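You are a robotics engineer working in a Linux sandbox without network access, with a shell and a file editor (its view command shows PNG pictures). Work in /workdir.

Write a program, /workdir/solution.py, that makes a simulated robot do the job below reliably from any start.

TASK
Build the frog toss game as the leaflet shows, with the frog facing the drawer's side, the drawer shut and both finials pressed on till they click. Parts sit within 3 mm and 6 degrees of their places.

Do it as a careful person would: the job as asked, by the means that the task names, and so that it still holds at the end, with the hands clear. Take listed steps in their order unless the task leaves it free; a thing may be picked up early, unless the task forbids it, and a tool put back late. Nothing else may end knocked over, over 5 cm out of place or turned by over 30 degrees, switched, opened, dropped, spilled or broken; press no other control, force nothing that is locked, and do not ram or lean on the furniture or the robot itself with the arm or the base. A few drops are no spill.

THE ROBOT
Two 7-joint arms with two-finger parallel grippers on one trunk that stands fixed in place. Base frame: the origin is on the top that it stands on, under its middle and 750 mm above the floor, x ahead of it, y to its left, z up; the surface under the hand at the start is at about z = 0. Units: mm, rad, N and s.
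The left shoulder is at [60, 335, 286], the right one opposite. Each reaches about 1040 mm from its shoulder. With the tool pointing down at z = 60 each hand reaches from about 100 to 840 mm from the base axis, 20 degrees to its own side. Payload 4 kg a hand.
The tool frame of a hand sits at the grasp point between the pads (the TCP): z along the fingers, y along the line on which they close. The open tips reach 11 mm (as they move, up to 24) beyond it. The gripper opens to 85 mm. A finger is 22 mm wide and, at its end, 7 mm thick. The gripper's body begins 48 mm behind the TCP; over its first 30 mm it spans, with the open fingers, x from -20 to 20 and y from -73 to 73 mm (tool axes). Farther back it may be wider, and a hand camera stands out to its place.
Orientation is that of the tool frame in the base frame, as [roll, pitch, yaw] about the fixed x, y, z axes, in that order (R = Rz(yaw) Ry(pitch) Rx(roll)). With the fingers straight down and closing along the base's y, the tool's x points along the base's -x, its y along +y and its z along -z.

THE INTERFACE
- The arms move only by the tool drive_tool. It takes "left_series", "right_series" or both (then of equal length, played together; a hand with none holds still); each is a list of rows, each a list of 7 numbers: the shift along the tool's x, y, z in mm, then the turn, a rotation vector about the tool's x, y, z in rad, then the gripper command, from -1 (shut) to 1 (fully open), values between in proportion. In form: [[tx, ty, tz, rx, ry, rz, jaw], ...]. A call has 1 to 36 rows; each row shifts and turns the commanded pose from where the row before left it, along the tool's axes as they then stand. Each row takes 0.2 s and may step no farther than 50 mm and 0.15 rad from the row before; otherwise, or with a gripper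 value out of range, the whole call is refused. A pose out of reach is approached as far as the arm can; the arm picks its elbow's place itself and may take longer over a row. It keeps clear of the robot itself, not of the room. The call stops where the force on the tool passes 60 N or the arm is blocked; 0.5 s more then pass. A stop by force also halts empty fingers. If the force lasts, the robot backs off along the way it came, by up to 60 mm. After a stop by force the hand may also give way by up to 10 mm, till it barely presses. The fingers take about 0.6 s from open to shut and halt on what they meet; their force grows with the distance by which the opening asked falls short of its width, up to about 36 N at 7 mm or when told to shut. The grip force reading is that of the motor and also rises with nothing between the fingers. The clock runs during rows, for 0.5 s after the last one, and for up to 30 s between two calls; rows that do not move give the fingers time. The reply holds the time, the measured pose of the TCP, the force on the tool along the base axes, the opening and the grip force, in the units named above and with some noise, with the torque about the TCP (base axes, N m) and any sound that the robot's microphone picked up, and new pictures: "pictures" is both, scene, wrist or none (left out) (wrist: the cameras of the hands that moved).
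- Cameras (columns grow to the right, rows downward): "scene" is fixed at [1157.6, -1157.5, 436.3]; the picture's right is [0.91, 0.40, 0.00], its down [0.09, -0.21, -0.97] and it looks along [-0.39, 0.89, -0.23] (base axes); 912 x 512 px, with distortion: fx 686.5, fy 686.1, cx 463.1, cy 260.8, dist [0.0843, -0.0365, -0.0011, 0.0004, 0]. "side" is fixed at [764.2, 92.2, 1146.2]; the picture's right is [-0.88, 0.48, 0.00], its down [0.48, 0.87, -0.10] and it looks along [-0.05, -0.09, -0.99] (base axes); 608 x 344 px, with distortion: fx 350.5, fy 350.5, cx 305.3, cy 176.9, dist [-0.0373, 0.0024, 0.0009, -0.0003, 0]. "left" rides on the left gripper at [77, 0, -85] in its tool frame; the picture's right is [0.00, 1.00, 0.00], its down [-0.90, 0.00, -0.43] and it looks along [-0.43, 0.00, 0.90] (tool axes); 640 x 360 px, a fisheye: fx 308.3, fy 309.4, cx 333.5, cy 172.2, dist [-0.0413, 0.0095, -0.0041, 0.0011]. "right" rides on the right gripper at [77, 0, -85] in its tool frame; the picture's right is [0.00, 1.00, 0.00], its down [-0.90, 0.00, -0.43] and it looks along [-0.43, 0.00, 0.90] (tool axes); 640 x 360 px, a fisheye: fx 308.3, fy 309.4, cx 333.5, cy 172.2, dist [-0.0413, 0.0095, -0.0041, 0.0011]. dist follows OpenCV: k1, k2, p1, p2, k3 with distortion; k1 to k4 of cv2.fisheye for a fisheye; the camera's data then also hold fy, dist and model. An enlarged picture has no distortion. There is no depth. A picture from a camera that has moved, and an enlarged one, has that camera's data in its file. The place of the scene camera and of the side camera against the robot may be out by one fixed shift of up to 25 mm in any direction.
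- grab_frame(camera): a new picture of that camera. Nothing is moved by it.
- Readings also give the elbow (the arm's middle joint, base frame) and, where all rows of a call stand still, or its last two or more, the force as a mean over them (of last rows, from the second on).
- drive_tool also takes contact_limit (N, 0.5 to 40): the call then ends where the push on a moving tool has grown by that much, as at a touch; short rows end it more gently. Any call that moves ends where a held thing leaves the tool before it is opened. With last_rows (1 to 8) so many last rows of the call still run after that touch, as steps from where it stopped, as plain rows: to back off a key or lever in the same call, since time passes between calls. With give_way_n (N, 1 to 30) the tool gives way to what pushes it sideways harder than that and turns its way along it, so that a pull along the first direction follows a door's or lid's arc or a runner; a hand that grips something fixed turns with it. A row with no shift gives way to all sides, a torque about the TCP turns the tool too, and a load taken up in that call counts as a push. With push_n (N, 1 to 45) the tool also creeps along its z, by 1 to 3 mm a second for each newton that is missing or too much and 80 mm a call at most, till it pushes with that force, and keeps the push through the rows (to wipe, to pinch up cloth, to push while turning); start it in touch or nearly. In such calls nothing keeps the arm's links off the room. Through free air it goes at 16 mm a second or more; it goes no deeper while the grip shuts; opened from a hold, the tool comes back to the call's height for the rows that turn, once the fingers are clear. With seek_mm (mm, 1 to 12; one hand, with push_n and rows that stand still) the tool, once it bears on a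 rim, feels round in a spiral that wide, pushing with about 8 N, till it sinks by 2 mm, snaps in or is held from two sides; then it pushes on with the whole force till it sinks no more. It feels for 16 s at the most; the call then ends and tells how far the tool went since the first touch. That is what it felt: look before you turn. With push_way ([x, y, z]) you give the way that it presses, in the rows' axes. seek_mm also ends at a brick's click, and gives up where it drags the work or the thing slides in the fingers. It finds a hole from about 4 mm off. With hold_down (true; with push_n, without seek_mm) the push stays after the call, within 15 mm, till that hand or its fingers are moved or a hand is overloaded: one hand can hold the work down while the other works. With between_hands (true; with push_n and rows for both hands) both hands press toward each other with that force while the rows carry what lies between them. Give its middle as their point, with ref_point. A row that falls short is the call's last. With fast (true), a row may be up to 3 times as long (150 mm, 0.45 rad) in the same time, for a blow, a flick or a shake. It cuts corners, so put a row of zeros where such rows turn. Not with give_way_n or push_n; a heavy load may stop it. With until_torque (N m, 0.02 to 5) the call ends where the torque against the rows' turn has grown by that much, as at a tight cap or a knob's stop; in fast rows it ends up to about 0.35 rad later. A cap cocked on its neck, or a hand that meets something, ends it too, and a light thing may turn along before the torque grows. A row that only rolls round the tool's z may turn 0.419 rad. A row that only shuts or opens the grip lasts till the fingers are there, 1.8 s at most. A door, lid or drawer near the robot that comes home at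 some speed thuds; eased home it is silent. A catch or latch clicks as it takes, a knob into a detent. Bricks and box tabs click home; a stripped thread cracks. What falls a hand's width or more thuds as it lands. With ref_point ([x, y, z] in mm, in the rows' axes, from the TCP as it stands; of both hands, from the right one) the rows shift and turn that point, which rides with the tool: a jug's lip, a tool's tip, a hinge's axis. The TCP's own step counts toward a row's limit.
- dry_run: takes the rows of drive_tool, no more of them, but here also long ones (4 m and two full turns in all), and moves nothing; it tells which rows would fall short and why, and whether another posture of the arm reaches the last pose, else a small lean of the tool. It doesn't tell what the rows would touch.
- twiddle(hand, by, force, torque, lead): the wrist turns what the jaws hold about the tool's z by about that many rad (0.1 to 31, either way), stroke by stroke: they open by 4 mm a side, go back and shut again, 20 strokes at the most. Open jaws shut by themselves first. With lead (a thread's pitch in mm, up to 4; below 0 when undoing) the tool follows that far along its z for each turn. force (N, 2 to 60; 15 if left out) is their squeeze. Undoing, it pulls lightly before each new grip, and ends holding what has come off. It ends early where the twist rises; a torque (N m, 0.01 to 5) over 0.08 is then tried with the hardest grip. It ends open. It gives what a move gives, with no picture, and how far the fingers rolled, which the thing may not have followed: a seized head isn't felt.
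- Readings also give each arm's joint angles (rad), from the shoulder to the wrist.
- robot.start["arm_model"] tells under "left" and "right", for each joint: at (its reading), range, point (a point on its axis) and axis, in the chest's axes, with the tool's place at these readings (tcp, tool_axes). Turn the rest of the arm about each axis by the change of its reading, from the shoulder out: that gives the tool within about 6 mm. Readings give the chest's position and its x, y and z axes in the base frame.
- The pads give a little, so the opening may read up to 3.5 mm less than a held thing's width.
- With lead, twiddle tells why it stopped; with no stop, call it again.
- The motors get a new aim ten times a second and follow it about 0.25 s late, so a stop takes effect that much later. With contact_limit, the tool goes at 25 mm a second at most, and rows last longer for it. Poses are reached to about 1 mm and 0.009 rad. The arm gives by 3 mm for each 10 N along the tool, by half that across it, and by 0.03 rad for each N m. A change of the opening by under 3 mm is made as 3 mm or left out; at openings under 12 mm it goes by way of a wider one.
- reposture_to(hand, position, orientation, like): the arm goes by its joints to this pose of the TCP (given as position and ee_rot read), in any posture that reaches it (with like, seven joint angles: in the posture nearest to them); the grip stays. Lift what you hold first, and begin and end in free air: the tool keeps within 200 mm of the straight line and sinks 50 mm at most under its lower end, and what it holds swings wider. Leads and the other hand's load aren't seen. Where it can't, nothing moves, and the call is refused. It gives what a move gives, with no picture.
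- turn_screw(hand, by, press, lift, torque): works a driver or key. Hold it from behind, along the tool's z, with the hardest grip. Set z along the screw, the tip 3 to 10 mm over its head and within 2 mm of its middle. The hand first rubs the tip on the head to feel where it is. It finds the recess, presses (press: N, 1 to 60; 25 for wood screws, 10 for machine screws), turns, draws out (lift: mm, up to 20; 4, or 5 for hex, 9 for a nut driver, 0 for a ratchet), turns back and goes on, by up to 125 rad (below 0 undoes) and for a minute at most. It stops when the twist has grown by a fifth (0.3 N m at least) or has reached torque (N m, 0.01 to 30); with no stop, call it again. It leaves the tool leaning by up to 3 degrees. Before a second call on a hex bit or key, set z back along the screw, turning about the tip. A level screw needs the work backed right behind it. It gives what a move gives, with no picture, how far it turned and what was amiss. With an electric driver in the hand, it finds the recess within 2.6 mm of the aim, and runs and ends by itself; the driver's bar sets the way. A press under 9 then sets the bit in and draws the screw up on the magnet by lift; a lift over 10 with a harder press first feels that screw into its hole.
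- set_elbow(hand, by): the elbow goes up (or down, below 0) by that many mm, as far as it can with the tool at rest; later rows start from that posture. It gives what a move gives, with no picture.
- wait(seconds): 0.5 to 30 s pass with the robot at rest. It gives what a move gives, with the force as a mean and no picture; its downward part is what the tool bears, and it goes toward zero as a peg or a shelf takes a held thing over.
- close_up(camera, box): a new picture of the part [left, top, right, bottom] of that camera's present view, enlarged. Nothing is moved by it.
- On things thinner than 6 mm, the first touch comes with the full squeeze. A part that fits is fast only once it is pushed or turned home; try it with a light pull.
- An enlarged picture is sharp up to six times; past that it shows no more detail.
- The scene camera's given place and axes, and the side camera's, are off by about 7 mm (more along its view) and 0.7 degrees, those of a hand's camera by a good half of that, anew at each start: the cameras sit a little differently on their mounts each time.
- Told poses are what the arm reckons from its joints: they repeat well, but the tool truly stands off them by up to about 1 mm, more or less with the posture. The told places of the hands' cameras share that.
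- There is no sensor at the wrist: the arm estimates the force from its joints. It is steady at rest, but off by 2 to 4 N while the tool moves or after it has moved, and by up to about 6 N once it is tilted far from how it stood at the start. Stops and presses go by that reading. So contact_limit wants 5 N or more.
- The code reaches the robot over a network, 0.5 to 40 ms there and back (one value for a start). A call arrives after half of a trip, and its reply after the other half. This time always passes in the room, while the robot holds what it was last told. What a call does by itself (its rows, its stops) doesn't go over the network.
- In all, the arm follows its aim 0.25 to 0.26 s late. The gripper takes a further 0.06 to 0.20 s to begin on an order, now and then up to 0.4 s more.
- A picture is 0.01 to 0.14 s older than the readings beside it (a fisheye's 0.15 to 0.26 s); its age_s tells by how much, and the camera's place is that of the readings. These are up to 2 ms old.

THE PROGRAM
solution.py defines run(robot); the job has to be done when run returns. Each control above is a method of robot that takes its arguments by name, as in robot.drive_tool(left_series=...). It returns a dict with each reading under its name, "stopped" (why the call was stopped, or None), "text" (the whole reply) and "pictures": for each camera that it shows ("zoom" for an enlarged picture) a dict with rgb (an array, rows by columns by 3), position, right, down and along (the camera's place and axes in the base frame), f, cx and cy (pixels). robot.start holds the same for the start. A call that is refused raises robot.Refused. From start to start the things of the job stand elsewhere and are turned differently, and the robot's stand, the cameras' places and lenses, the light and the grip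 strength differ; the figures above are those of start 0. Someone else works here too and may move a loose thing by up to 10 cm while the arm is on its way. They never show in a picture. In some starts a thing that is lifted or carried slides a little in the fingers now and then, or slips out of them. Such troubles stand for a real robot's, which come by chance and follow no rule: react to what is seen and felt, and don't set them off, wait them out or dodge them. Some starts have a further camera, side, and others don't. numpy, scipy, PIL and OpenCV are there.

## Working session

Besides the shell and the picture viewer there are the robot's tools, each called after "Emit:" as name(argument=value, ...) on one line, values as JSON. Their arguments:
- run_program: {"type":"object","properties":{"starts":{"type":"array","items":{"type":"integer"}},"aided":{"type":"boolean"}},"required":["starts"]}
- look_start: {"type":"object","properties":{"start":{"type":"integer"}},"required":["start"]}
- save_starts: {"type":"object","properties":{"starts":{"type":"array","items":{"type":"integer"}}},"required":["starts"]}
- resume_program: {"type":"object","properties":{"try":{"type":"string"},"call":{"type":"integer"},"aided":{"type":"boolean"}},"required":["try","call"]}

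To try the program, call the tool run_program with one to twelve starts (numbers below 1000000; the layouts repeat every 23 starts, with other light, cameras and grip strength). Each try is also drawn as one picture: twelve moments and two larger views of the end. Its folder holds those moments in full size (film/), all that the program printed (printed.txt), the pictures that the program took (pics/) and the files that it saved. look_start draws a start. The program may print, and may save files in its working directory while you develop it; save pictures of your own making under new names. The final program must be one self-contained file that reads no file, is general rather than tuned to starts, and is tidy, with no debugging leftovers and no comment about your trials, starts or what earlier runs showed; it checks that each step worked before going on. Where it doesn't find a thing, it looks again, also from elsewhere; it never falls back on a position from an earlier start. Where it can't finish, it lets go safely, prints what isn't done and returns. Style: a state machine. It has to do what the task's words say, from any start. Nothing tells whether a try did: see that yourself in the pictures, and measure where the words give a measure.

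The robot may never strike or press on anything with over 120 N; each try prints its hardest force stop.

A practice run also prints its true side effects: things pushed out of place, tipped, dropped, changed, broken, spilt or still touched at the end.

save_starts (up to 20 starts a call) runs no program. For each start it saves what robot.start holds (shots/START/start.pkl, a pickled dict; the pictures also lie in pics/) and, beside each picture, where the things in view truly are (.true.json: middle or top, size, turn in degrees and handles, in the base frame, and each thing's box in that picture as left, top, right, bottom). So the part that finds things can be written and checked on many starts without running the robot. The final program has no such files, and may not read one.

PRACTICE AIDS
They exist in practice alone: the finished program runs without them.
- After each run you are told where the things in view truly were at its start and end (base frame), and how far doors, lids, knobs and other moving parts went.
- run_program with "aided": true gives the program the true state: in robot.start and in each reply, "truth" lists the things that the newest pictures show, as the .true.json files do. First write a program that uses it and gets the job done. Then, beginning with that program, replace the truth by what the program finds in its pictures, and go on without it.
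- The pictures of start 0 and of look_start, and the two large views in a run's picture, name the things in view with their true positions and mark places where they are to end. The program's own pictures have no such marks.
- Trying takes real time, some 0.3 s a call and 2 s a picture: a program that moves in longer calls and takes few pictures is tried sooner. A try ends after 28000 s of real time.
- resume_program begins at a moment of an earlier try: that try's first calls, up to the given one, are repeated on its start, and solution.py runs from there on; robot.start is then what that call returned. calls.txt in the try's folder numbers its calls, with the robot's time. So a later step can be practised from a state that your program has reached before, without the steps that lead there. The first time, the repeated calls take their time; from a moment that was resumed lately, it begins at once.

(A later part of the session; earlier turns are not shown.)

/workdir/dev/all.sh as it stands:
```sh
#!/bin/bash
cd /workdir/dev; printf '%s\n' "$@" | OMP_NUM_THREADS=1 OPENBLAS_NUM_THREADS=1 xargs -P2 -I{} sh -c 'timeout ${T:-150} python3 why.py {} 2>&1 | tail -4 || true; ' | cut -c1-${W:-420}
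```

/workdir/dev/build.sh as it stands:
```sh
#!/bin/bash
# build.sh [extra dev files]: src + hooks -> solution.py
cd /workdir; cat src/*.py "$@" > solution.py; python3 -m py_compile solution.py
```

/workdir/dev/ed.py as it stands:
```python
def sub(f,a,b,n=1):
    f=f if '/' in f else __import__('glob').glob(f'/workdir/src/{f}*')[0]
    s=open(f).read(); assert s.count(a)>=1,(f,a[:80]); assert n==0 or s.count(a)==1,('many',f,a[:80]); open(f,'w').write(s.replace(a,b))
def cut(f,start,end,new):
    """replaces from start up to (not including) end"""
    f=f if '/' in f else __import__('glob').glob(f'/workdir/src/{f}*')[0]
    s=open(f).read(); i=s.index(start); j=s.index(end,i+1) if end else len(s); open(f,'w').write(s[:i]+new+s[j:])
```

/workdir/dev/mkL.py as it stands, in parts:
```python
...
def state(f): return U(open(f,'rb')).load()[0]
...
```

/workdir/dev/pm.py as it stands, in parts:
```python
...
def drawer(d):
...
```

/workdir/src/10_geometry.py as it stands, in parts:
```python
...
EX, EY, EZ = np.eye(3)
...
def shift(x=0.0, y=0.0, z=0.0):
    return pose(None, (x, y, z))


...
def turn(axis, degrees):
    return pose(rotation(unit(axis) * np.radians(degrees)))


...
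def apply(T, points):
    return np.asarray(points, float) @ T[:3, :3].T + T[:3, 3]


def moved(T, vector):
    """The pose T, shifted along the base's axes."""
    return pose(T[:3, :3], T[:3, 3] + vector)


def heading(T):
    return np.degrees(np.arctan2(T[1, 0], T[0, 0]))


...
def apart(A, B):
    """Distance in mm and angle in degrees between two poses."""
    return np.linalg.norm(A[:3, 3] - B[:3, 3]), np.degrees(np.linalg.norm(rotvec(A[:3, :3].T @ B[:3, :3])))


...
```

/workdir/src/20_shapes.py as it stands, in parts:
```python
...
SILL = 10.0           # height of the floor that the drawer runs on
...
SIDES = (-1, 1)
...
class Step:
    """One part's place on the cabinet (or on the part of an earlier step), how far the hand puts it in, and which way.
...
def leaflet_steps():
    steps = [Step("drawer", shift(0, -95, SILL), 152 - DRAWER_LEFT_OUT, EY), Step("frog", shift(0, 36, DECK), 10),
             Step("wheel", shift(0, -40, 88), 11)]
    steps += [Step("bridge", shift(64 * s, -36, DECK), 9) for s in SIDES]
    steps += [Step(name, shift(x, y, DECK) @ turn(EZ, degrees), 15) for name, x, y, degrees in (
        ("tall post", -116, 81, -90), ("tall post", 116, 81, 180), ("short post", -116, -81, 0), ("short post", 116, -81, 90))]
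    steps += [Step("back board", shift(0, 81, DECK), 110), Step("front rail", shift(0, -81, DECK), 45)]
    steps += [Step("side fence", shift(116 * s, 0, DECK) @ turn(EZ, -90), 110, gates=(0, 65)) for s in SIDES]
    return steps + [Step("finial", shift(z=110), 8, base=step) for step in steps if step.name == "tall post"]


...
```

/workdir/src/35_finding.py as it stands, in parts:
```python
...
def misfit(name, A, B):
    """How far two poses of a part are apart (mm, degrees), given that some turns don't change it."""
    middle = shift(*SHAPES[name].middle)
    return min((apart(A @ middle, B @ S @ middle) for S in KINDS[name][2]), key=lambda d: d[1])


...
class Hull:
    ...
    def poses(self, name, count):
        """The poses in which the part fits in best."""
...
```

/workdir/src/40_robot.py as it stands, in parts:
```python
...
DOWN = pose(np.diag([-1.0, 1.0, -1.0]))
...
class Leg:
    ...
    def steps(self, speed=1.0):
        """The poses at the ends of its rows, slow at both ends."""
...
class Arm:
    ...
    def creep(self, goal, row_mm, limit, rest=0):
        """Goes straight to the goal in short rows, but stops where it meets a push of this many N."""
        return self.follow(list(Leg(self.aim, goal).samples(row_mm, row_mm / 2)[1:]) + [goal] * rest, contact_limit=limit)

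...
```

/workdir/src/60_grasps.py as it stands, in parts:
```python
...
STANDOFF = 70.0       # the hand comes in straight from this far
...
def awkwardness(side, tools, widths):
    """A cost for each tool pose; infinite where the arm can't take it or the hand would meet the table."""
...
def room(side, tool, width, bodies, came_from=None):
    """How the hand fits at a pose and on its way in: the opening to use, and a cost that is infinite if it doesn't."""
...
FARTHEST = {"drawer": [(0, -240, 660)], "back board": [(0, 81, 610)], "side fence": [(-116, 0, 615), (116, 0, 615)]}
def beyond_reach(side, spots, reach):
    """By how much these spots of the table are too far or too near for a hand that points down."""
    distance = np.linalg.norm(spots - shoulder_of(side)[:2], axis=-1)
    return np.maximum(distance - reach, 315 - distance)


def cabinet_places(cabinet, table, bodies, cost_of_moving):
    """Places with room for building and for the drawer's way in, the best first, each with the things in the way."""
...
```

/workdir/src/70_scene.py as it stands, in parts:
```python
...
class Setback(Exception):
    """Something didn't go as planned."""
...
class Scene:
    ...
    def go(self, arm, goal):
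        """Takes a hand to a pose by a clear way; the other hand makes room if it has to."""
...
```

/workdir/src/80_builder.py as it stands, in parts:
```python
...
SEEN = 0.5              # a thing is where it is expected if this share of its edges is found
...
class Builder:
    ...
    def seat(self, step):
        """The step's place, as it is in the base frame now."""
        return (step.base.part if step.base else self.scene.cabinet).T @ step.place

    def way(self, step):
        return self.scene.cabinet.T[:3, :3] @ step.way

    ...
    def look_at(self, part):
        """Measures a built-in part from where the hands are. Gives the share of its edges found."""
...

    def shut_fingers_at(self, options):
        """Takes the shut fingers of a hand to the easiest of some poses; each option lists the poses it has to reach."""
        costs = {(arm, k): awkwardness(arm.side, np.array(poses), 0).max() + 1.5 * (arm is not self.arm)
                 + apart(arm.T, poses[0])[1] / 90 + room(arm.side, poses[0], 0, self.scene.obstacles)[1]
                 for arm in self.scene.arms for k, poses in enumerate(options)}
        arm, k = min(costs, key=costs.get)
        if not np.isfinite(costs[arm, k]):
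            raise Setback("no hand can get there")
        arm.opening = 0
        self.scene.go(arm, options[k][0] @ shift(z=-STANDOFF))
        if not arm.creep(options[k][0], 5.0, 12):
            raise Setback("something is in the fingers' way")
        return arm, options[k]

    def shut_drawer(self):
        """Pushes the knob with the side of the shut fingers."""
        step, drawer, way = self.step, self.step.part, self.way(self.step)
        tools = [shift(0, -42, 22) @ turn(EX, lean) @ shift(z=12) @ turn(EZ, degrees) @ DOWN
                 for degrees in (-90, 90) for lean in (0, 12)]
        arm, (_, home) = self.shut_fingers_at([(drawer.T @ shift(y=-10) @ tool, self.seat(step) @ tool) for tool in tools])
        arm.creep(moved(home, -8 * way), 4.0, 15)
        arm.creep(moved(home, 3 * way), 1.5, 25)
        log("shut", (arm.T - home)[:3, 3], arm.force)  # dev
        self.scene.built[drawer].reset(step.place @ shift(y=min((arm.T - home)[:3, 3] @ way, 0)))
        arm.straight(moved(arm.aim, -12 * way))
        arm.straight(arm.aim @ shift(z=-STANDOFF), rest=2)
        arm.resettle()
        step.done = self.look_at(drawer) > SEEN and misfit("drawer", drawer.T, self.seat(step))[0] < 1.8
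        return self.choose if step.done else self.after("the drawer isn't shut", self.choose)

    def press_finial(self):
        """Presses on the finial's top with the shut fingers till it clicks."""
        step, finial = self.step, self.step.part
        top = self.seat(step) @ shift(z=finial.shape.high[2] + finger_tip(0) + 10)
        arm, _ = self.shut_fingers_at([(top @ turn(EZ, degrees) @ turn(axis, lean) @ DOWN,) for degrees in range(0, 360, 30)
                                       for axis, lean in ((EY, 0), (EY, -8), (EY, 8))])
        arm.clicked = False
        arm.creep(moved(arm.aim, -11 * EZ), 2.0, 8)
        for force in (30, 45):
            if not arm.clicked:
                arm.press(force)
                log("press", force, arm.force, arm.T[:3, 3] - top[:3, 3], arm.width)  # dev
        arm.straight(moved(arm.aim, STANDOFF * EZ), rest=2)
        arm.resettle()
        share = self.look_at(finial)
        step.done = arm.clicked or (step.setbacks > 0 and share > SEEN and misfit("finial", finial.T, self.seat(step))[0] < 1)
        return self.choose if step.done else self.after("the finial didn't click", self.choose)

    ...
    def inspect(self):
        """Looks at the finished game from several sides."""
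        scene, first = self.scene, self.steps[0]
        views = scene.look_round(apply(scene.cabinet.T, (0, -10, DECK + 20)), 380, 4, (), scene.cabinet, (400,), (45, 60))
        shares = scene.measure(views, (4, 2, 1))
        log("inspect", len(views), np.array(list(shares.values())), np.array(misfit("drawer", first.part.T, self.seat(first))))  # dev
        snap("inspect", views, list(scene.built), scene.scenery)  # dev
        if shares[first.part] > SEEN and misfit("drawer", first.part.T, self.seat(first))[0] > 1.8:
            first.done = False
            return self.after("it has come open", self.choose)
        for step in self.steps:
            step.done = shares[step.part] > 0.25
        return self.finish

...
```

```bash
cd /workdir && grep -n -B22 -A12 "SETBACK" runs/025_start10/log.txt | grep -v resettle | cut -c1-210; echo ======; grep -E "shut|check drawer|inspect|SETBACK" runs/025_start7/log.txt | cut -c1-220
```

```text
131-[ 237.7 #173] STATE choose wheel
132-[ 237.7 #173] STATE plan_step wheel
133-[ 237.7 #173] plan ('right', 'wheel', array([0., 0., 0.]), np.int64(32), 48, 48, 'lean', 2, 0) 0.51 21663 34
134-[ 237.7 #173] STATE approach wheel
136-[ 243.2 #176] standoff wheel 0.96 [-0.25 -1.   -1.05] 4.2
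137-[ 243.2 #176] STATE grasp wheel
138-[ 250.1 #180] grasp True 31.9 32 [-0.18  0.6  -0.77] [-1.   0.5  0.3]
139-[ 250.1 #180] STATE lift wheel
140-[ 252.8 #181] STATE check_grip wheel
141-[ 252.8 #182] grip wheel 1 [0.94] [0.94] [-0.23 -0.26  0.8 ] [ 0.45 -0.08 -0.18] w 31.9
142-[ 252.8 #182] STATE carry wheel
146-[ 263.6 #189] watch [ 0.81 -0.29 -0.5 ] [ 0.99 -0.17  0.01]
147-[ 263.6 #189] STATE line_up wheel
148-[ 263.6 #191] grip wheel 2 [0.9] [0.9  0.83] [ 0.8  -0.2  -0.58] [ 0.7   0.7  -0.09] w 31.9
149-[ 263.6 #191] line up [ -0.82  -1.41 -17.23] 1.01
150-[ 266.0 #192] STOP drive_tool stopped in row 7 (right hand): the force on the tool changed by as much as was asked; the commanded pose now lies on the row's line, as far along as the tool got
151-[ 266.0 #192] STATE back_off wheel
153:[ 267.1 #193] SETBACK the wheel didn't go in
154-[ 267.1 #193] STATE check_grip wheel
155-[ 267.1 #194] grip wheel 1 [0.88] [0.88] [-0.84 -0.26  1.26] [ 0.36  1.1  -0.34] w 31.9
156-[ 267.1 #194] STATE carry wheel
160-[ 270.3 #198] watch [ 0.81 -0.3  -0.5 ] [ 0.98 -0.18  0.  ]
161-[ 270.3 #198] STATE line_up wheel
162-[ 270.3 #200] grip wheel 2 [0.83 0.78 0.78 0.78 0.78] [0.89 0.84] [ 1.04 -0.12 -0.49] [ 0.74  0.73 -0.19] w 31.9
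163-[ 270.3 #200] line up [  0.    -1.69 -16.51] 0.79
164-[ 274.0 #203] grip wheel 2 [0.83 0.79 0.78 0.78 0.78] [0.87 0.85] [ 1.04 -0.05 -0.41] [ 0.6   0.75 -0.29] w 31.9
165-[ 274.0 #203] line up [-0.33 -0.13  0.16] 0.21
======
[ 193.9 #150] check drawer 2 0.74 [  0.79 -60.14   0.94] [60.36  0.59]
[ 193.9 #150] STATE shut_drawer drawer
[ 205.4 #155] shut [ 0.07 -0.86 -1.29] [ 0.4 -7.   0.2]
[ 207.6 #159] check drawer 2 0.75 [0.   0.95 0.38] [1.03 0.06]
[ 833.8 #592] STATE inspect None
[ 847.9 #610] inspect 4 [0.7  0.8  0.84 0.88 0.8  0.8  0.77 0.84 0.9  0.91 0.9  0.76 0.84 0.9  0.84 0.87] [1.97 0.7 ]
[ 847.9 #610] SETBACK it has come open
[ 847.9 #610] STATE shut_drawer drawer
[ 860.0 #615] shut [-0.23 -0.48 -0.33] [-2.9 -5.4  4. ]
[ 862.4 #619] check drawer 2 0.83 [-0.05  0.89  0.02] [0.99 0.22]
[ 862.4 #619] STATE inspect None
[ 875.8 #635] inspect 4 [0.75 0.88 0.82 0.85 0.81 0.83 0.92 0.87 0.89 0.88 0.84 0.75 0.87 0.92 0.9  0.87] [0.94 0.99]
```

```bash
cd /workdir && grep -h -A1 "] shut " runs/02[235]*/log.txt | grep -E "check drawer" | cut -c1-90 | head -5; grep -h "check drawer" runs/02[235]*/log.txt | grep -v -E "\-[56][0-9]\." | cut -c14-90; cat dev/mkL.py | head -30; ls runs/025_start11/states | head -5; grep "lumps" runs/025_start11/log.txt | head -1 | cut -c1-600
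```

```text
 check drawer 2 0.85 [ 0.3   0.5  -0.03] [0.48 0.42]
 check drawer 1 0.86 [ 0.43  0.04 -0.06] [0.44 0.06]
 check drawer 1 0.91 [ 0.23  0.98 -0.07] [1.07 0.83]
 check drawer 2 0.85 [-0.42  1.13  0.23] [1.25 0.09]
 check drawer 2 0.9 [0.17 0.73 0.  ] [0.88 0.69]
 check drawer 2 0.9 [0.26 0.67 0.28] [1.12 0.75]
 check drawer 2 0.89 [-0.18  0.87  0.06] [0.99 0.71]
 check drawer 2 0.88 [-0.05  0.91  0.03] [1.02 0.75]
 check drawer 2 0.92 [-0.04  0.73  0.05] [0.86 0.64]
 check drawer 2 0.88 [0.3  1.18 0.17] [1.24 0.15]
 check drawer 2 0.83 [-0.68  0.75  0.02] [1.   0.43]
 check drawer 2 0.84 [0.16 0.66 0.34] [0.86 0.47]
 check drawer 2 0.9 [-0.02  0.88  0.02] [0.94 0.69]
 check drawer 2 0.87 [-0.32  0.53  0.31] [0.88 0.6 ]
 check drawer 2 0.75 [0.   0.95 0.38] [1.03 0.06]
 check drawer 2 0.83 [-0.05  0.89  0.02] [0.99 0.22]
"""saves the world after the first survey of runs as view/L{layout}.pkl"""
from dv import *
import dv
class U(pickle.Unpickler):
    def persistent_load(s,p): return None if p[0]=='robot' else SHAPES[p[1]] if p[0]=='shape' else dv.__dict__[p[1]]
def state(f): return U(open(f,'rb')).load()[0]
if __name__=='__main__':
  for st in RUNS:
    f=f'/workdir/view/L{st}.pkl'
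    if not os.path.exists(f):
        L=pickle.load(open(f'/workdir/view/w{st}.pkl','rb'))[0]+[(n,T,None) for n,T in pickle.load(open(f'/workdir/view/p{st}.pkl','rb'))]; pickle.dump(L,open(f,'wb'))
  for r in sorted(glob.glob('/workdir/runs/*')):
    fs=sorted(glob.glob(r+'/states/*_choose.pkl')); st=int(r.split('start')[1])%23; f=f'/workdir/view/L{st}.pkl'
    if not fs or (os.path.exists(f) and len(pickle.load(open(f,'rb')))==20): continue
    try: s=state(fs[0]).scene
    except Exception as e: print(r,e); continue
    if s.built: continue
    L=[(b.name,b.T,b.shape.high) for b in [s.table]+s.things]; print(r,len(L)); pickle.dump(L,open(f,'wb'))
0087_choose.pkl
0090_grasp.pkl
0107_choose.pkl
0110_grasp.pkl
0116_carry.pkl
[  43.9 #21] lumps [(2, array([ 734., -186.,   38.]), 1562), (2, array([ 740., -378.,   38.]), 244), (2, array([ 674., -268.,   28.]), 169), (2, array([ 742., -282.,   32.]), 157), (2, array([ 594., -448.,   18.]), 144), (2, array([466., 318.,  64.]), 46), (2, array([610., 170.,  58.]), 25), (2, array([ 514., -166.,   12.]), 15), (4, array([466., 318.,  42.]), 539), (4, array([614., 172.,  36.]), 461), (4, array([602., 408.,  68.]), 17)]
```

```bash
cd /workdir/dev && python3 mkL.py 2>&1 | tail -5; cat > t13.py <<'EOF'
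from mkL import *
b=state('/workdir/runs/025_start11/states/0087_choose.pkl'); s=b.scene
print([(l.colour,l.middle) for l in s.lumps]); print(s.table.T[:3,3],s.table.shape.high,heading(s.table.T))
others=[x for x in s.obstacles if x is not s.cabinet]
P=cabinet_places(s.cabinet,s.table,others,12)
for T,w in P[:300:12]: 
    print(T[:2,3].round(),round(heading(T)),[x.name for x in w],{n:[ [round(float(beyond_reach(sd,apply(T,(x,y,0))[:2],r))) for sd in SIDES] for x,y,r in v] for n,v in FARTHEST.items()})
for x in others:
    if x.name in FARTHEST: print(x.name,[round(float(beyond_reach(sd,apply(x.T,(0,28,0))[:2],675))) for sd in SIDES])
EOF
python3 t13.py | cut -c1-200
```

```text
/workdir/runs/023_start13 18
/workdir/runs/023_start27 15
/workdir/runs/025_start10 20
/workdir/runs/025_start11 20
/workdir/runs/025_start13 20
[]
[360.  -0.   0.] [420. 654.   0.] 0.0
[490.  10.] 90 [] {'drawer': [[91, 82]], 'back board': [[-123, -137]], 'side fence': [[-130, -3], [12, -139]]}
[520.  50.] 0 [] {'drawer': [[-166, 34]], 'back board': [[41, -109]], 'side fence': [[-102, -129], [75, 25]]}
[510.   0.] 90 [] {'drawer': [[105, 105]], 'back board': [[-115, -115]], 'side fence': [[-117, 19], [19, -117]]}
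[530.  10.] 70 ['frog'] {'drawer': [[82, 143]], 'back board': [[-71, -120]], 'side fence': [[-127, -7], [64, -63]]}
[530.  70.] 0 ['short post'] {'drawer': [[-164, 26]], 'back board': [[63, -107]], 'side fence': [[-81, -124], [95, 26]]}
[530.  60.] 0 ['short post'] {'drawer': [[-167, 34]], 'back board': [[55, -103]], 'side fence': [[-88, -130], [89, 30]]}
[560.   0.] -30 [] {'drawer': [[-84, -1]], 'back board': [[63, -10]], 'side fence': [[-58, -132], [44, 100]]}
[570.  10.] -30 [] {'drawer': [[-97, -4]], 'back board': [[76, -5]], 'side fence': [[-44, -129], [57, 103]]}
[570.  30.] -20 [] {'drawer': [[-134, 18]], 'back board': [[82, -28]], 'side fence': [[-49, -137], [82, 91]]}
[500. -30.] 90 [] {'drawer': [[83, 109]], 'back board': [[-142, -102]], 'side fence': [[-138, 33], [-9, -112]]}
[590.  20.] -30 [] {'drawer': [[-119, 1]], 'back board': [[99, 9]], 'side fence': [[-23, -117], [80, 115]]}
[540.   0.] 90 [] {'drawer': [[132, 132]], 'back board': [[-92, -92]], 'side fence': [[-89, 40], [40, -89]]}
[590. -10.] -30 [] {'drawer': [[-110, 24]], 'back board': [[81, 21]], 'side fence': [[-43, -101], [68, 131]]}
[530.   0.] 100 [] {'drawer': [[138, 103]], 'back board': [[-108, -90]], 'side fence': [[-79, 47], [17, -116]]}
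[530. -10.] 100 [] {'drawer': [[134, 107]], 'back board': [[-114, -83]], 'side fence': [[-83, 53], [10, -112]]}
[530.  20.] 100 ['short post'] {'drawer': [[148, 96]], 'back board': [[-95, -103]], 'side fence': [[-71, 33], [31, -124]]}
[550. -20.] 100 [] {'drawer': [[147, 129]], 'back board': [[-104, -62]], 'side fence': [[-69, 75], [18, -89]]}
[560. -30.] 90 [] {'drawer': [[138, 163]], 'back board': [[-95, -58]], 'side fence': [[-82, 75], [35, -59]]}
[590.   0.] 90 [] {'drawer': [[178, 178]], 'back board': [[-53, -53]], 'side fence': [[-43, 78], [78, -43]]}
[580.  10.] 100 [] {'drawer': [[187, 146]], 'back board': [[-62, -57]], 'side fence': [[-30, 78], [60, -74]]}
[590. -20.] 100 [] {'drawer': [[183, 166]], 'back board': [[-71, -31]], 'side fence': [[-31, 105], [48, -53]]}
[610.   0.] 80 [] {'drawer': [[178, 210]], 'back board': [[-27, -43]], 'side fence': [[-43, 76], [108, -5]]}
[610. -10.] 100 [] {'drawer': [[206, 181]], 'back board': [[-49, -21]], 'side fence': [[-9, 114], [70, -39]]}
[580.   0.] 70 ['frog'] {'drawer': [[126, 192]], 'back board': [[-40, -73]], 'side fence': [[-86, 36], [96, -13]]}
[620.  20.] 90 [] {'drawer': [[213, 198]], 'back board': [[-17, -39]], 'side fence': [[-8, 89], [114, -22]]}
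drawer [-162, 119]
back board [226, -125]
side fence [198, -89]
side fence [229, -91]
```

View /workdir/runs/025_start10/film.png

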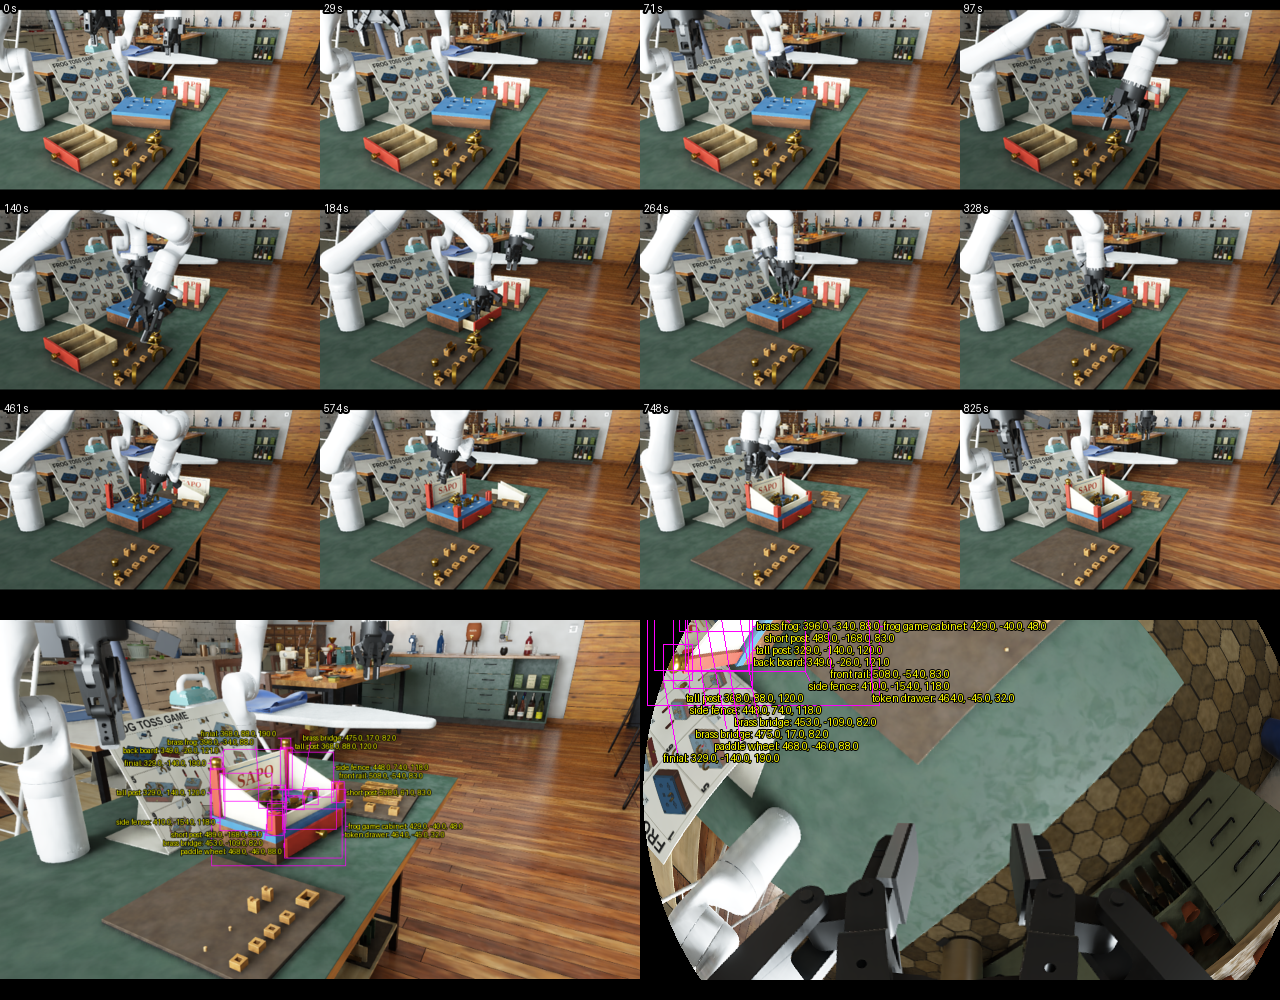

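```bash
cd /workdir/dev && python3 - <<'EOF'
from ed import *
cut('80','    def shut_fingers_at(self, options):','    def shut_drawer(self):','''    def shut_fingers_at(self, part, options):
        """Takes the shut fingers of a hand to the easiest of some poses at a part; each option lists the poses it has to reach."""
        obstacles = self.scene.obstacles
        others = [body for body in obstacles if body is not part]
        costs = {(arm, k): awkwardness(arm.side, np.array(poses), 0).max() + 1.5 * (arm is not self.arm) + apart(arm.T, poses[0])[1] / 90
                 for arm in self.scene.arms for k, poses in enumerate(options)}
        for arm, k in sorted((option for option in costs if np.isfinite(costs[option])), key=costs.get):
            if all(room(arm.side, T, 0, bodies)[0] for T, bodies in zip(options[k], (obstacles, others))):
                arm.opening = 0
                self.scene.go(arm, options[k][0] @ shift(z=-STANDOFF))
                if not arm.creep(options[k][0], 5.0, 12):
                    raise Setback("something is in the fingers' way")
                return arm, options[k]
        raise Setback("no hand can get there")

''')
sub('80','''        tools = [shift(0, -42, 22) @ turn(EX, lean) @ shift(z=12) @ turn(EZ, degrees) @ DOWN
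                 for degrees in (-90, 90) for lean in (0, 12)]
        arm, (_, home) = self.shut_fingers_at([(drawer.T''','''        tools = [shift(0, -42, 22) @ turn(EY, aside) @ turn(EX, lean) @ shift(z=12) @ turn(EZ, degrees) @ DOWN
                 for degrees in (-90, 90) for lean in (0, 12, 24, -12, -20) for aside in (0, -15, 15, -30, 30)]
        arm, (_, home) = self.shut_fingers_at(drawer, [(drawer.T''')
sub('80','''arm, _ = self.shut_fingers_at([(top @ turn(EZ, degrees) @ turn(axis, lean) @ DOWN,) for degrees in range(0, 360, 30)
                                       for axis, lean in ((EY, 0), (EY, -8), (EY, 8))])''','''arm, _ = self.shut_fingers_at(finial, [(top @ turn(EZ, degrees) @ turn(EY, lean) @ DOWN,)
                                               for degrees in range(0, 360, 30) for lean in (0, -8, 8)])''')
sub('80','''        step.done = self.look_at(drawer) > SEEN and misfit("drawer", drawer.T, self.seat(step))[0] < 1.8
''','''        step.done = self.look_at(drawer) > SEEN and self.drawer_gap() < 1.5
''')
sub('80','''    def press_finial(self):''','''    def drawer_gap(self):
        step = self.steps[0]
        return (self.seat(step) - step.part.T)[:3, 3] @ self.way(step)

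    def press_finial(self):''')
sub('80','''misfit("drawer", first.part.T, self.seat(first))[0] > 1.8:''','''self.drawer_gap() > 1.5:''')
sub('20','Step("drawer", shift(0, -95, SILL)','Step("drawer", shift(0, -94.3, SILL)')
EOF
grep -n "shut " ../runs/02[235]*/log.txt | grep -v STATE | cut -d: -f3- | cut -c14-90 | head -20; sed -n '/def shut_drawer/,/def drawer_gap/p' ../src/80_builder.py
```

```text
 shut [-0.46 -1.45  0.09] [-3.  -8.6  3.9]
 shut [-0.13 -0.9   0.15] [-2.3 -9.4  3.7]
 shut [-1.08  0.38  0.28] [ 3.9 -0.9  0.1]
 shut [-0.67 -0.21 -0.84] [-2.3 -8.3  0. ]
 shut [ 0.7  -0.34  0.22] [ 4.8 -0.8  1.2]
 shut [-0.47 -0.88 -1.54] [-2.4 -5.4  1. ]
 shut [ 0.38  0.57 -0.42] [ 8.2 -2.3 -1. ]
 shut [-1.36 -1.    0.57] [ 5.1 -0.9 -1.8]
 shut [-0.03 -0.49 -0.05] [ 5.1 -0.5 -0.1]
 shut [ 0.68 -0.98 -0.55] [-2.2 -6.   0.6]
 shut [ 0.47 -0.34  1.35] [6.8 1.8 0.6]
 shut [ 1.81 -1.57 -2.04] [-2.9 -6.   0.7]
 shut [-0.93 -0.7  -0.12] [ 4.5 -1.4 -0.3]
 shut [-0.34  0.19 -0.55] [-1.  -5.5 -0.5]
 shut [ 0.07 -0.86 -1.29] [ 0.4 -7.   0.2]
 shut [-0.23 -0.48 -0.33] [-2.9 -5.4  4. ]
    def shut_drawer(self):
        """Pushes the knob with the side of the shut fingers."""
        step, drawer, way = self.step, self.step.part, self.way(self.step)
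        tools = [shift(0, -42, 22) @ turn(EY, aside) @ turn(EX, lean) @ shift(z=12) @ turn(EZ, degrees) @ DOWN
                 for degrees in (-90, 90) for lean in (0, 12, 24, -12, -20) for aside in (0, -15, 15, -30, 30)]
        arm, (_, home) = self.shut_fingers_at(drawer, [(drawer.T @ shift(y=-10) @ tool, self.seat(step) @ tool) for tool in tools])
        arm.creep(moved(home, -8 * way), 4.0, 15)
        arm.creep(moved(home, 3 * way), 1.5, 25)
        log("shut", (arm.T - home)[:3, 3], arm.force)  # dev
        self.scene.built[drawer].reset(step.place @ shift(y=min((arm.T - home)[:3, 3] @ way, 0)))
        arm.straight(moved(arm.aim, -12 * way))
        arm.straight(arm.aim @ shift(z=-STANDOFF), rest=2)
        arm.resettle()
        step.done = self.look_at(drawer) > SEEN and self.drawer_gap() < 1.5
        return self.choose if step.done else self.after("the drawer isn't shut", self.choose)

    def drawer_gap(self):
```

```bash
cd /workdir/dev && python3 - <<'EOF'
from ed import *
sub('80','''        tools = [shift(0, -42, 22) @ turn(EY, aside) @ turn(EX, lean) @ shift(z=12) @ turn(EZ, degrees) @ DOWN
''','''        tools = [shift(0, -42 - abs(lean) / 6, 22) @ turn(EY, aside) @ turn(EX, lean) @ shift(z=12) @ turn(EZ, degrees) @ DOWN
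''')
sub('80','''arm.creep(moved(home, 3 * way), 1.5, 25)''','''arm.creep(moved(home, 2.5 * way), 1.5, 25)''')
EOF
T=280 W=250 ./all.sh 11 10 13 0 2>&1; cd .. ; dev/build.sh dev/hook.py
```

```text
== 11: cab [536. -17.],86 -> [490.  10.],90 rows 2846 dry 69 cpu 19 rests [] nowatch 0 []
      The game is built. x1
== 10: cab [460. -47.],-165 -> [430. -40.],80 rows 2879 dry 70 cpu 26 rests [] nowatch 0 []
      The game is built. x1
== 13: cab [444.  42.],-169 -> [450.  40.],-10 rows 2912 dry 72 cpu 18 rests [] nowatch 0 []
      The game is built. x1
== 0: cab [557.  53.],105 -> [490.  70.],-10 rows 2991 dry 76 cpu 22 rests [] nowatch 0 []
      The game is built. x1 | hand gap -0.2 tall post in insert finial x1
```

Emit:
run_program(starts=[11,12,22,21,28,1,4,16])

```text
start 11: the program ran to its end; ended at 822 s after 613 calls; force stops 0; side effects: none; picture: runs/026_start11/film.png
truly, at the start (base frame, mm): frog game cabinet middle [536.0, -17.0, 48.0], turned 86.0 degrees; short post middle [465.0, 320.0, 38.0], turned -90.0 degrees; short post middle [615.0, 172.0, 30.0], turned -37.0 degrees; tall post middle [640.0, 221.0, 77.0], turned 93.0 degrees; tall post middle [705.0, 224.0, 77.0], turned 93.0 degrees; back board middle [606.0, 415.0, 61.0], turned -177.0 degrees; front rail middle [608.0, 373.0, 23.0], turned -177.0 degrees; side fence middle [645.0, 332.0, 58.0], turned -177.0 degrees; side fence middle [647.0, 290.0, 58.0], turned -177.0 degrees; brass bridge middle [740.0, -376.0, 27.0], turned -121.0 degrees; brass bridge middle [745.0, -283.0, 27.0], turned -38.0 degrees; brass frog middle [743.0, -184.0, 29.0], turned 92.0 degrees; paddle wheel middle [614.0, -275.0, 30.0], turned 90.0 degrees; token drawer middle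 [504.0, -305.0, 30.0], turned 90.0 degrees; finial middle [594.0, -448.0, 12.0], turned -39.0 degrees; finial middle [673.0, -268.0, 20.0], turned 103.0 degrees
truly, at the end (base frame, mm): frog game cabinet middle [490.0, 10.0, 48.0], turned 90.0 degrees; short post middle [571.0, -106.0, 83.0], turned 90.0 degrees; short post middle [571.0, 127.0, 83.0], turned -180.0 degrees; tall post middle [409.0, -106.0, 120.0], turned 2.0 degrees; tall post middle [409.0, 126.0, 120.0], turned -90.0 degrees; back board middle [409.0, 10.0, 121.0], turned 90.0 degrees; front rail middle [571.0, 10.0, 83.0], turned 90.0 degrees; side fence middle [490.0, 127.0, 118.0], turned -180.0 degrees; side fence middle [491.0, -106.0, 118.0], turned -180.0 degrees; brass bridge middle [526.0, -53.0, 82.0], turned -90.0 degrees; brass bridge middle [526.0, 75.0, 82.0], turned 90.0 degrees; brass frog middle [456.0, 10.0, 88.0], turned 90.0 degrees; paddle wheel middle [530.0, 11.0, 88.0], turned 90.0 degrees; token drawer middle [525.0, 11.0, 32.0], turned 90.0 degrees; finial middle [409.0, 126.0, 190.0], turned -14.0 degrees; finial middle [409.0, -106.0, 190.0], turned -125.0 degrees
The game is built.

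start 12: the program ran to its end; ended at 979 s after 691 calls; force stops 0; side effects: none; picture: runs/026_start12/film.png
truly, at the start (base frame, mm): frog game cabinet middle [422.0, 62.0, 48.0], turned 2.0 degrees; short post middle [397.0, 234.0, 19.0], turned -113.0 degrees; short post middle [592.0, 165.0, 30.0], turned -115.0 degrees; tall post middle [585.0, 210.0, 77.0], turned 90.0 degrees; tall post middle [650.0, 210.0, 77.0], turned 90.0 degrees; back board middle [560.0, 405.0, 61.0], turned 180.0 degrees; front rail middle [560.0, 363.0, 23.0], turned 180.0 degrees; side fence middle [595.0, 321.0, 58.0], turned 180.0 degrees; side fence middle [595.0, 279.0, 58.0], turned 180.0 degrees; brass bridge middle [529.0, -180.0, 31.0], turned -7.0 degrees; brass bridge middle [681.0, -343.0, 27.0], turned 130.0 degrees; brass frog middle [705.0, -212.0, 30.0], turned -123.0 degrees; paddle wheel middle [565.0, -279.0, 30.0], turned 88.0 degrees; token drawer middle [455.0, -305.0, 30.0], turned 88.0 degrees; finial middle [585.0, -453.0, 12.0], turned 4.0 degrees; finial middle [564.0, -359.0, 20.0], turned 88.0 degrees
truly, at the end (base frame, mm): frog game cabinet middle [420.0, 12.0, 48.0], turned -10.0 degrees; short post middle [521.0, -88.0, 83.0], turned 80.0 degrees; short post middle [292.0, -48.0, 83.0], turned -11.0 degrees; tall post middle [549.0, 72.0, 120.0], turned 170.0 degrees; tall post middle [320.0, 112.0, 120.0], turned -100.0 degrees; back board middle [435.0, 92.0, 121.0], turned -10.0 degrees; front rail middle [407.0, -68.0, 83.0], turned 170.0 degrees; side fence middle [535.0, -8.0, 118.0], turned 80.0 degrees; side fence middle [307.0, 32.0, 118.0], turned 80.0 degrees; brass bridge middle [351.0, -12.0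, 82.0], turned -11.0 degrees; brass bridge middle [477.0, -35.0, 82.0], turned 170.0 degrees; brass frog middle [426.0, 45.0, 88.0], turned -11.0 degrees; paddle wheel middle [414.0, -28.0, 88.0], turned 170.0 degrees; token drawer middle [415.0, -23.0, 32.0], turned -10.0 degrees; finial middle [549.0, 72.0, 190.0], turned 90.0 degrees; finial middle [320.0, 112.0, 190.0], turned 114.0 degrees
drawer: the cabinet isn't where it was
short post: the right hand has no clear way
back board: the back board didn't go in
The game is built.

start 22: the program ran to its end; ended at 910 s after 658 calls; force stops 0; side effects: none; picture: runs/026_start22/film.png
truly, at the start (base frame, mm): frog game cabinet middle [597.0, -45.0, 48.0], turned 83.0 degrees; short post middle [419.0, 143.0, 38.0], turned 81.0 degrees; short post middle [553.0, 384.0, 30.0], turned -92.0 degrees; tall post middle [579.0, 160.0, 77.0], turned 87.0 degrees; tall post middle [644.0, 157.0, 77.0], turned 87.0 degrees; back board middle [563.0, 356.0, 61.0], turned 177.0 degrees; front rail middle [561.0, 314.0, 23.0], turned 177.0 degrees; side fence middle [594.0, 271.0, 58.0], turned 177.0 degrees; side fence middle [592.0, 229.0, 58.0], turned 177.0 degrees; brass bridge middle [659.0, -415.0, 27.0], turned 166.0 degrees; brass bridge middle [647.0, -347.0, 27.0], turned 137.0 degrees; brass frog middle [572.0, -276.0, 40.0], turned 101.0 degrees; paddle wheel middle [514.0, -338.0, 30.0], turned 101.0 degrees; token drawer middle [412.0, -389.0, 30.0], turned 101.0 degrees; finial middle [553.0, -209.0, 11.0], turned -162.0 degrees; finial middle [593.0, -360.0, 20.0], turned 20.0 degrees
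truly, at the end (base frame, mm): frog game cabinet middle [429.0, -39.0, 48.0], turned 80.0 degrees; short post middle [490.0, -167.0, 83.0], turned 80.0 degrees; short post middle [530.0, 61.0, 83.0], turned 170.0 degrees; tall post middle [370.0, 89.0, 120.0], turned -100.0 degrees; tall post middle [330.0, -140.0, 120.0], turned -8.0 degrees; back board middle [350.0, -25.0, 121.0], turned 80.0 degrees; front rail middle [509.0, -53.0, 83.0], turned 80.0 degrees; side fence middle [410.0, -153.0, 118.0], turned 170.0 degrees; side fence middle [450.0, 75.0, 118.0], turned 170.0 degrees; brass bridge middle [476.0, 18.0, 82.0], turned -99.0 degrees; brass bridge middle [454.0, -109.0, 82.0], turned -100.0 degrees; brass frog middle [397.0, -33.0, 88.0], turned 80.0 degrees; paddle wheel middle [469.0, -45.0, 88.0], turned -100.0 degrees; token drawer middle [464.0, -45.0, 32.0], turned 80.0 degrees; finial middle [370.0, 89.0, 190.0], turned -110.0 degrees; finial middle [330.0, -140.0, 190.0], turned 133.0 degrees
drawer: the cabinet isn't where it was
bridge: the bridge didn't go in
The game is built.

start 21: the program ran to its end; ended at 866 s after 632 calls; force stops 0; side effects: none; picture: runs/026_start21/film.png
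truly, at the start (base frame, mm): frog game cabinet middle [474.0, 4.0, 48.0], turned -179.0 degrees; short post middle [408.0, 348.0, 38.0], turned -94.0 degrees; short post middle [611.0, 434.0, 30.0], turned 76.0 degrees; tall post middle [563.0, 209.0, 77.0], turned 86.0 degrees; tall post middle [628.0, 204.0, 77.0], turned 86.0 degrees; back board middle [552.0, 405.0, 61.0], turned 176.0 degrees; front rail middle [549.0, 363.0, 23.0], turned 176.0 degrees; side fence middle [581.0, 319.0, 58.0], turned 176.0 degrees; side fence middle [578.0, 277.0, 58.0], turned 176.0 degrees; brass bridge middle [630.0, -369.0, 27.0], turned -176.0 degrees; brass bridge middle [599.0, -254.0, 24.0], turned 9.0 degrees; brass frog middle [526.0, -183.0, 38.0], turned 28.0 degrees; paddle wheel middle [509.0, -287.0, 30.0], turned 101.0 degrees; token drawer middle [407.0, -337.0, 30.0], turned 101.0 degrees; finial middle [651.0, -448.0, 12.0], turned -177.0 degrees; finial middle [603.0, -227.0, 20.0], turned 41.0 degrees
truly, at the end (base frame, mm): frog game cabinet middle [441.0, 11.0, 48.0], turned 70.0 degrees; short post middle [556.0, 94.0, 83.0], turned 161.0 degrees; short post middle [478.0, -125.0, 83.0], turned 69.0 degrees; tall post middle [403.0, 148.0, 120.0], turned -110.0 degrees; tall post middle [326.0, -70.0, 120.0], turned -20.0 degrees; back board middle [364.0, 39.0, 121.0], turned 71.0 degrees; front rail middle [517.0, -15.0, 83.0], turned 71.0 degrees; side fence middle [479.0, 121.0, 118.0], turned 160.0 degrees; side fence middle [402.0, -98.0, 118.0], turned 160.0 degrees; brass bridge middle [453.0, -61.0, 82.0], turned -109.0 degrees; brass bridge middle [496.0, 60.0, 82.0], turned 70.0 degrees; brass frog middle [409.0, 23.0, 88.0], turned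 70.0 degrees; paddle wheel middle [479.0, -1.0, 88.0], turned -110.0 degrees; token drawer middle [474.0, 0.0, 32.0], turned 70.0 degrees; finial middle [403.0, 148.0, 190.0], turned -14.0 degrees; finial middle [326.0, -70.0, 190.0], turned 97.0 degrees
The game is built.

start 28: the program ran to its end; ended at 895 s after 635 calls; force stops 0; side effects: none; picture: runs/026_start28/film.png
truly, at the start (base frame, mm): frog game cabinet middle [562.0, -90.0, 48.0], turned -13.0 degrees; short post middle [489.0, 78.0, 38.0], turned -103.0 degrees; short post middle [656.0, 67.0, 30.0], turned 176.0 degrees; tall post middle [633.0, 112.0, 77.0], turned 95.0 degrees; tall post middle [697.0, 117.0, 77.0], turned 95.0 degrees; back board middle [591.0, 304.0, 61.0], turned -175.0 degrees; front rail middle [595.0, 262.0, 23.0], turned -175.0 degrees; side fence middle [633.0, 223.0, 58.0], turned -175.0 degrees; side fence middle [637.0, 181.0, 58.0], turned -175.0 degrees; brass bridge middle [660.0, -463.0, 31.0], turned -11.0 degrees; brass bridge middle [666.0, -405.0, 34.0], turned 88.0 degrees; brass frog middle [741.0, -357.0, 30.0], turned -113.0 degrees; paddle wheel middle [602.0, -368.0, 30.0], turned 88.0 degrees; token drawer middle [491.0, -394.0, 30.0], turned 88.0 degrees; finial middle [642.0, -546.0, 12.0], turned 179.0 degrees; finial middle [599.0, -448.0, 20.0], turned 88.0 degrees
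truly, at the end (base frame, mm): frog game cabinet middle [418.0, -90.0, 48.0], turned 80.0 degrees; short post middle [478.0, -218.0, 83.0], turned 80.0 degrees; short post middle [518.0, 11.0, 83.0], turned 170.0 degrees; tall post middle [319.0, -190.0, 120.0], turned -9.0 degrees; tall post middle [358.0, 39.0, 120.0], turned -100.0 degrees; back board middle [338.0, -76.0, 121.0], turned 80.0 degrees; front rail middle [498.0, -104.0, 83.0], turned 80.0 degrees; side fence middle [399.0, -204.0, 118.0], turned 170.0 degrees; side fence middle [439.0, 24.0, 118.0], turned 170.0 degrees; brass bridge middle [464.0, -32.0, 82.0], turned 80.0 degrees; brass bridge middle [443.0, -159.0, 82.0], turned -99.0 degrees; brass frog middle [385.0, -84.0, 88.0], turned 80.0 degrees; paddle wheel middle [457.0, -96.0, 88.0], turned -100.0 degrees; token drawer middle [453.0, -95.0, 32.0], turned 80.0 degrees; finial middle [358.0, 39.0, 190.0], turned -28.0 degrees; finial middle [319.0, -190.0, 190.0], turned -174.0 degrees
drawer: the cabinet isn't where it was
drawer: the cabinet didn't get to its place: stopped in row 31 (right hand): the held thing left the tool; the commanded pose is now the measured one
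drawer: the cabinet slipped out of the fingers
The game is built.

start 1: the program ran to its end; ended at 890 s after 639 calls; force stops 0; side effects: none; picture: runs/026_start1/film.png
truly, at the start (base frame, mm): frog game cabinet middle [457.0, -11.0, 48.0], turned 148.0 degrees; short post middle [427.0, 305.0, 38.0], turned 135.0 degrees; short post middle [560.0, 119.0, 11.0], turned 52.0 degrees; tall post middle [584.0, 208.0, 77.0], turned 85.0 degrees; tall post middle [649.0, 202.0, 77.0], turned 85.0 degrees; back board middle [577.0, 404.0, 61.0], turned 175.0 degrees; front rail middle [573.0, 363.0, 23.0], turned 175.0 degrees; side fence middle [604.0, 318.0, 58.0], turned 175.0 degrees; side fence middle [601.0, 276.0, 58.0], turned 175.0 degrees; brass bridge middle [587.0, -375.0, 31.0], turned -30.0 degrees; brass bridge middle [688.0, -274.0, 23.0], turned 98.0 degrees; brass frog middle [633.0, -225.0, 40.0], turned 90.0 degrees; paddle wheel middle [564.0, -275.0, 30.0], turned 90.0 degrees; token drawer middle [454.0, -305.0, 30.0], turned 90.0 degrees; finial middle [677.0, -446.0, 12.0], turned -18.0 degrees; finial middle [665.0, -335.0, 20.0], turned 41.0 degrees
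truly, at the end (base frame, mm): frog game cabinet middle [442.0, -8.0, 48.0], turned -10.0 degrees; short post middle [313.0, -66.0, 83.0], turned -11.0 degrees; short post middle [541.0, -108.0, 83.0], turned 80.0 degrees; tall post middle [571.0, 51.0, 120.0], turned 169.0 degrees; tall post middle [342.0, 93.0, 120.0], turned -100.0 degrees; back board middle [457.0, 72.0, 121.0], turned -10.0 degrees; front rail middle [427.0, -87.0, 83.0], turned 170.0 degrees; side fence middle [556.0, -28.0, 118.0], turned 79.0 degrees; side fence middle [328.0, 13.0, 118.0], turned 80.0 degrees; brass bridge middle [499.0, -55.0, 82.0], turned -11.0 degrees; brass bridge middle [372.0, -32.0, 82.0], turned 169.0 degrees; brass frog middle [448.0, 24.0, 88.0], turned -10.0 degrees; paddle wheel middle [435.0, -47.0, 88.0], turned -11.0 degrees; token drawer middle [435.0, -43.0, 32.0], turned -10.0 degrees; finial middle [342.0, 93.0, 190.0], turned 101.0 degrees; finial middle [571.0, 51.0, 190.0], turned 153.0 degrees
The game is built.

start 4: the program ran to its end; ended at 833 s after 615 calls; force stops 0; side effects: none; picture: runs/026_start4/film.png
truly, at the start (base frame, mm): frog game cabinet middle [553.0, 59.0, 48.0], turned 177.0 degrees; short post middle [356.0, 345.0, 38.0], turned -76.0 degrees; short post middle [480.0, 466.0, 30.0], turned 90.0 degrees; tall post middle [540.0, 238.0, 77.0], turned 88.0 degrees; tall post middle [605.0, 236.0, 77.0], turned 88.0 degrees; back board middle [521.0, 433.0, 61.0], turned 178.0 degrees; front rail middle [519.0, 391.0, 23.0], turned 178.0 degrees; side fence middle [553.0, 348.0, 58.0], turned 178.0 degrees; side fence middle [552.0, 306.0, 58.0], turned 178.0 degrees; brass bridge middle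 [665.0, -397.0, 27.0], turned -63.0 degrees; brass bridge middle [685.0, -281.0, 27.0], turned -117.0 degrees; brass frog middle [559.0, -139.0, 37.0], turned -59.0 degrees; paddle wheel middle [564.0, -225.0, 30.0], turned 90.0 degrees; token drawer middle [411.0, -204.0, 30.0], turned 86.0 degrees; finial middle [577.0, -398.0, 12.0], turned -157.0 degrees; finial middle [565.0, -305.0, 20.0], turned 90.0 degrees
truly, at the end (base frame, mm): frog game cabinet middle [420.0, 60.0, 48.0], turned 90.0 degrees; short post middle [501.0, 176.0, 83.0], turned -180.0 degrees; short post middle [502.0, -56.0, 83.0], turned 90.0 degrees; tall post middle [340.0, -56.0, 120.0], turned 0.0 degrees; tall post middle [339.0, 176.0, 120.0], turned -90.0 degrees; back board middle [340.0, 60.0, 121.0], turned 90.0 degrees; front rail middle [501.0, 60.0, 83.0], turned 90.0 degrees; side fence middle [422.0, -56.0, 118.0], turned -180.0 degrees; side fence middle [421.0, 176.0, 118.0], turned -180.0 degrees; brass bridge middle [456.0, 124.0, 82.0], turned 91.0 degrees; brass bridge middle [457.0, -4.0, 82.0], turned -89.0 degrees; brass frog middle [388.0, 60.0, 88.0], turned 90.0 degrees; paddle wheel middle [461.0, 61.0, 88.0], turned 90.0 degrees; token drawer middle [456.0, 61.0, 32.0], turned 90.0 degrees; finial middle [339.0, 176.0, 190.0], turned -129.0 degrees; finial middle [340.0, -56.0, 190.0], turned 30.0 degrees
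The game is built.

start 16: the program ran to its end; ended at 770 s after 571 calls; force stops 0; side effects: none; picture: runs/026_start16/film.png
truly, at the start (base frame, mm): frog game cabinet middle [429.0, -40.0, 48.0], turned 79.0 degrees; short post middle [386.0, 305.0, 38.0], turned -38.0 degrees; short post middle [479.0, 196.0, 40.0], turned 81.0 degrees; tall post middle [544.0, 186.0, 77.0], turned 81.0 degrees; tall post middle [608.0, 176.0, 77.0], turned 81.0 degrees; back board middle [548.0, 382.0, 61.0], turned 171.0 degrees; front rail middle [542.0, 341.0, 23.0], turned 171.0 degrees; side fence middle [570.0, 294.0, 58.0], turned 171.0 degrees; side fence middle [564.0, 252.0, 58.0], turned 171.0 degrees; brass bridge middle [656.0, -494.0, 27.0], turned 108.0 degrees; brass bridge middle [595.0, -402.0, 31.0], turned -91.0 degrees; brass frog middle [610.0, -227.0, 36.0], turned -137.0 degrees; paddle wheel middle [562.0, -321.0, 30.0], turned 90.0 degrees; token drawer middle [424.0, -364.0, 30.0], turned 90.0 degrees; finial middle [562.0, -456.0, 20.0], turned 90.0 degrees; finial middle [691.0, -325.0, 12.0], turned 114.0 degrees
truly, at the end (base frame, mm): frog game cabinet middle [427.0, -40.0, 48.0], turned 79.0 degrees; short post middle [529.0, 60.0, 83.0], turned 170.0 degrees; short post middle [486.0, -168.0, 83.0], turned 79.0 degrees; tall post middle [326.0, -138.0, 120.0], turned -10.0 degrees; tall post middle [369.0, 90.0, 120.0], turned -101.0 degrees; back board middle [347.0, -24.0, 121.0], turned 79.0 degrees; front rail middle [507.0, -54.0, 83.0], turned 79.0 degrees; side fence middle [449.0, 75.0, 118.0], turned 169.0 degrees; side fence middle [406.0, -153.0, 118.0], turned 169.0 degrees; brass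 bridge middle [474.0, 17.0, 82.0], turned -101.0 degrees; brass bridge middle [451.0, -109.0, 82.0], turned 78.0 degrees; brass frog middle [395.0, -33.0, 88.0], turned 79.0 degrees; paddle wheel middle [467.0, -46.0, 88.0], turned -101.0 degrees; token drawer middle [462.0, -46.0, 32.0], turned 79.0 degrees; finial middle [326.0, -138.0, 190.0], turned 42.0 degrees; finial middle [369.0, 90.0, 190.0], turned 141.0 degrees
The game is built.
```

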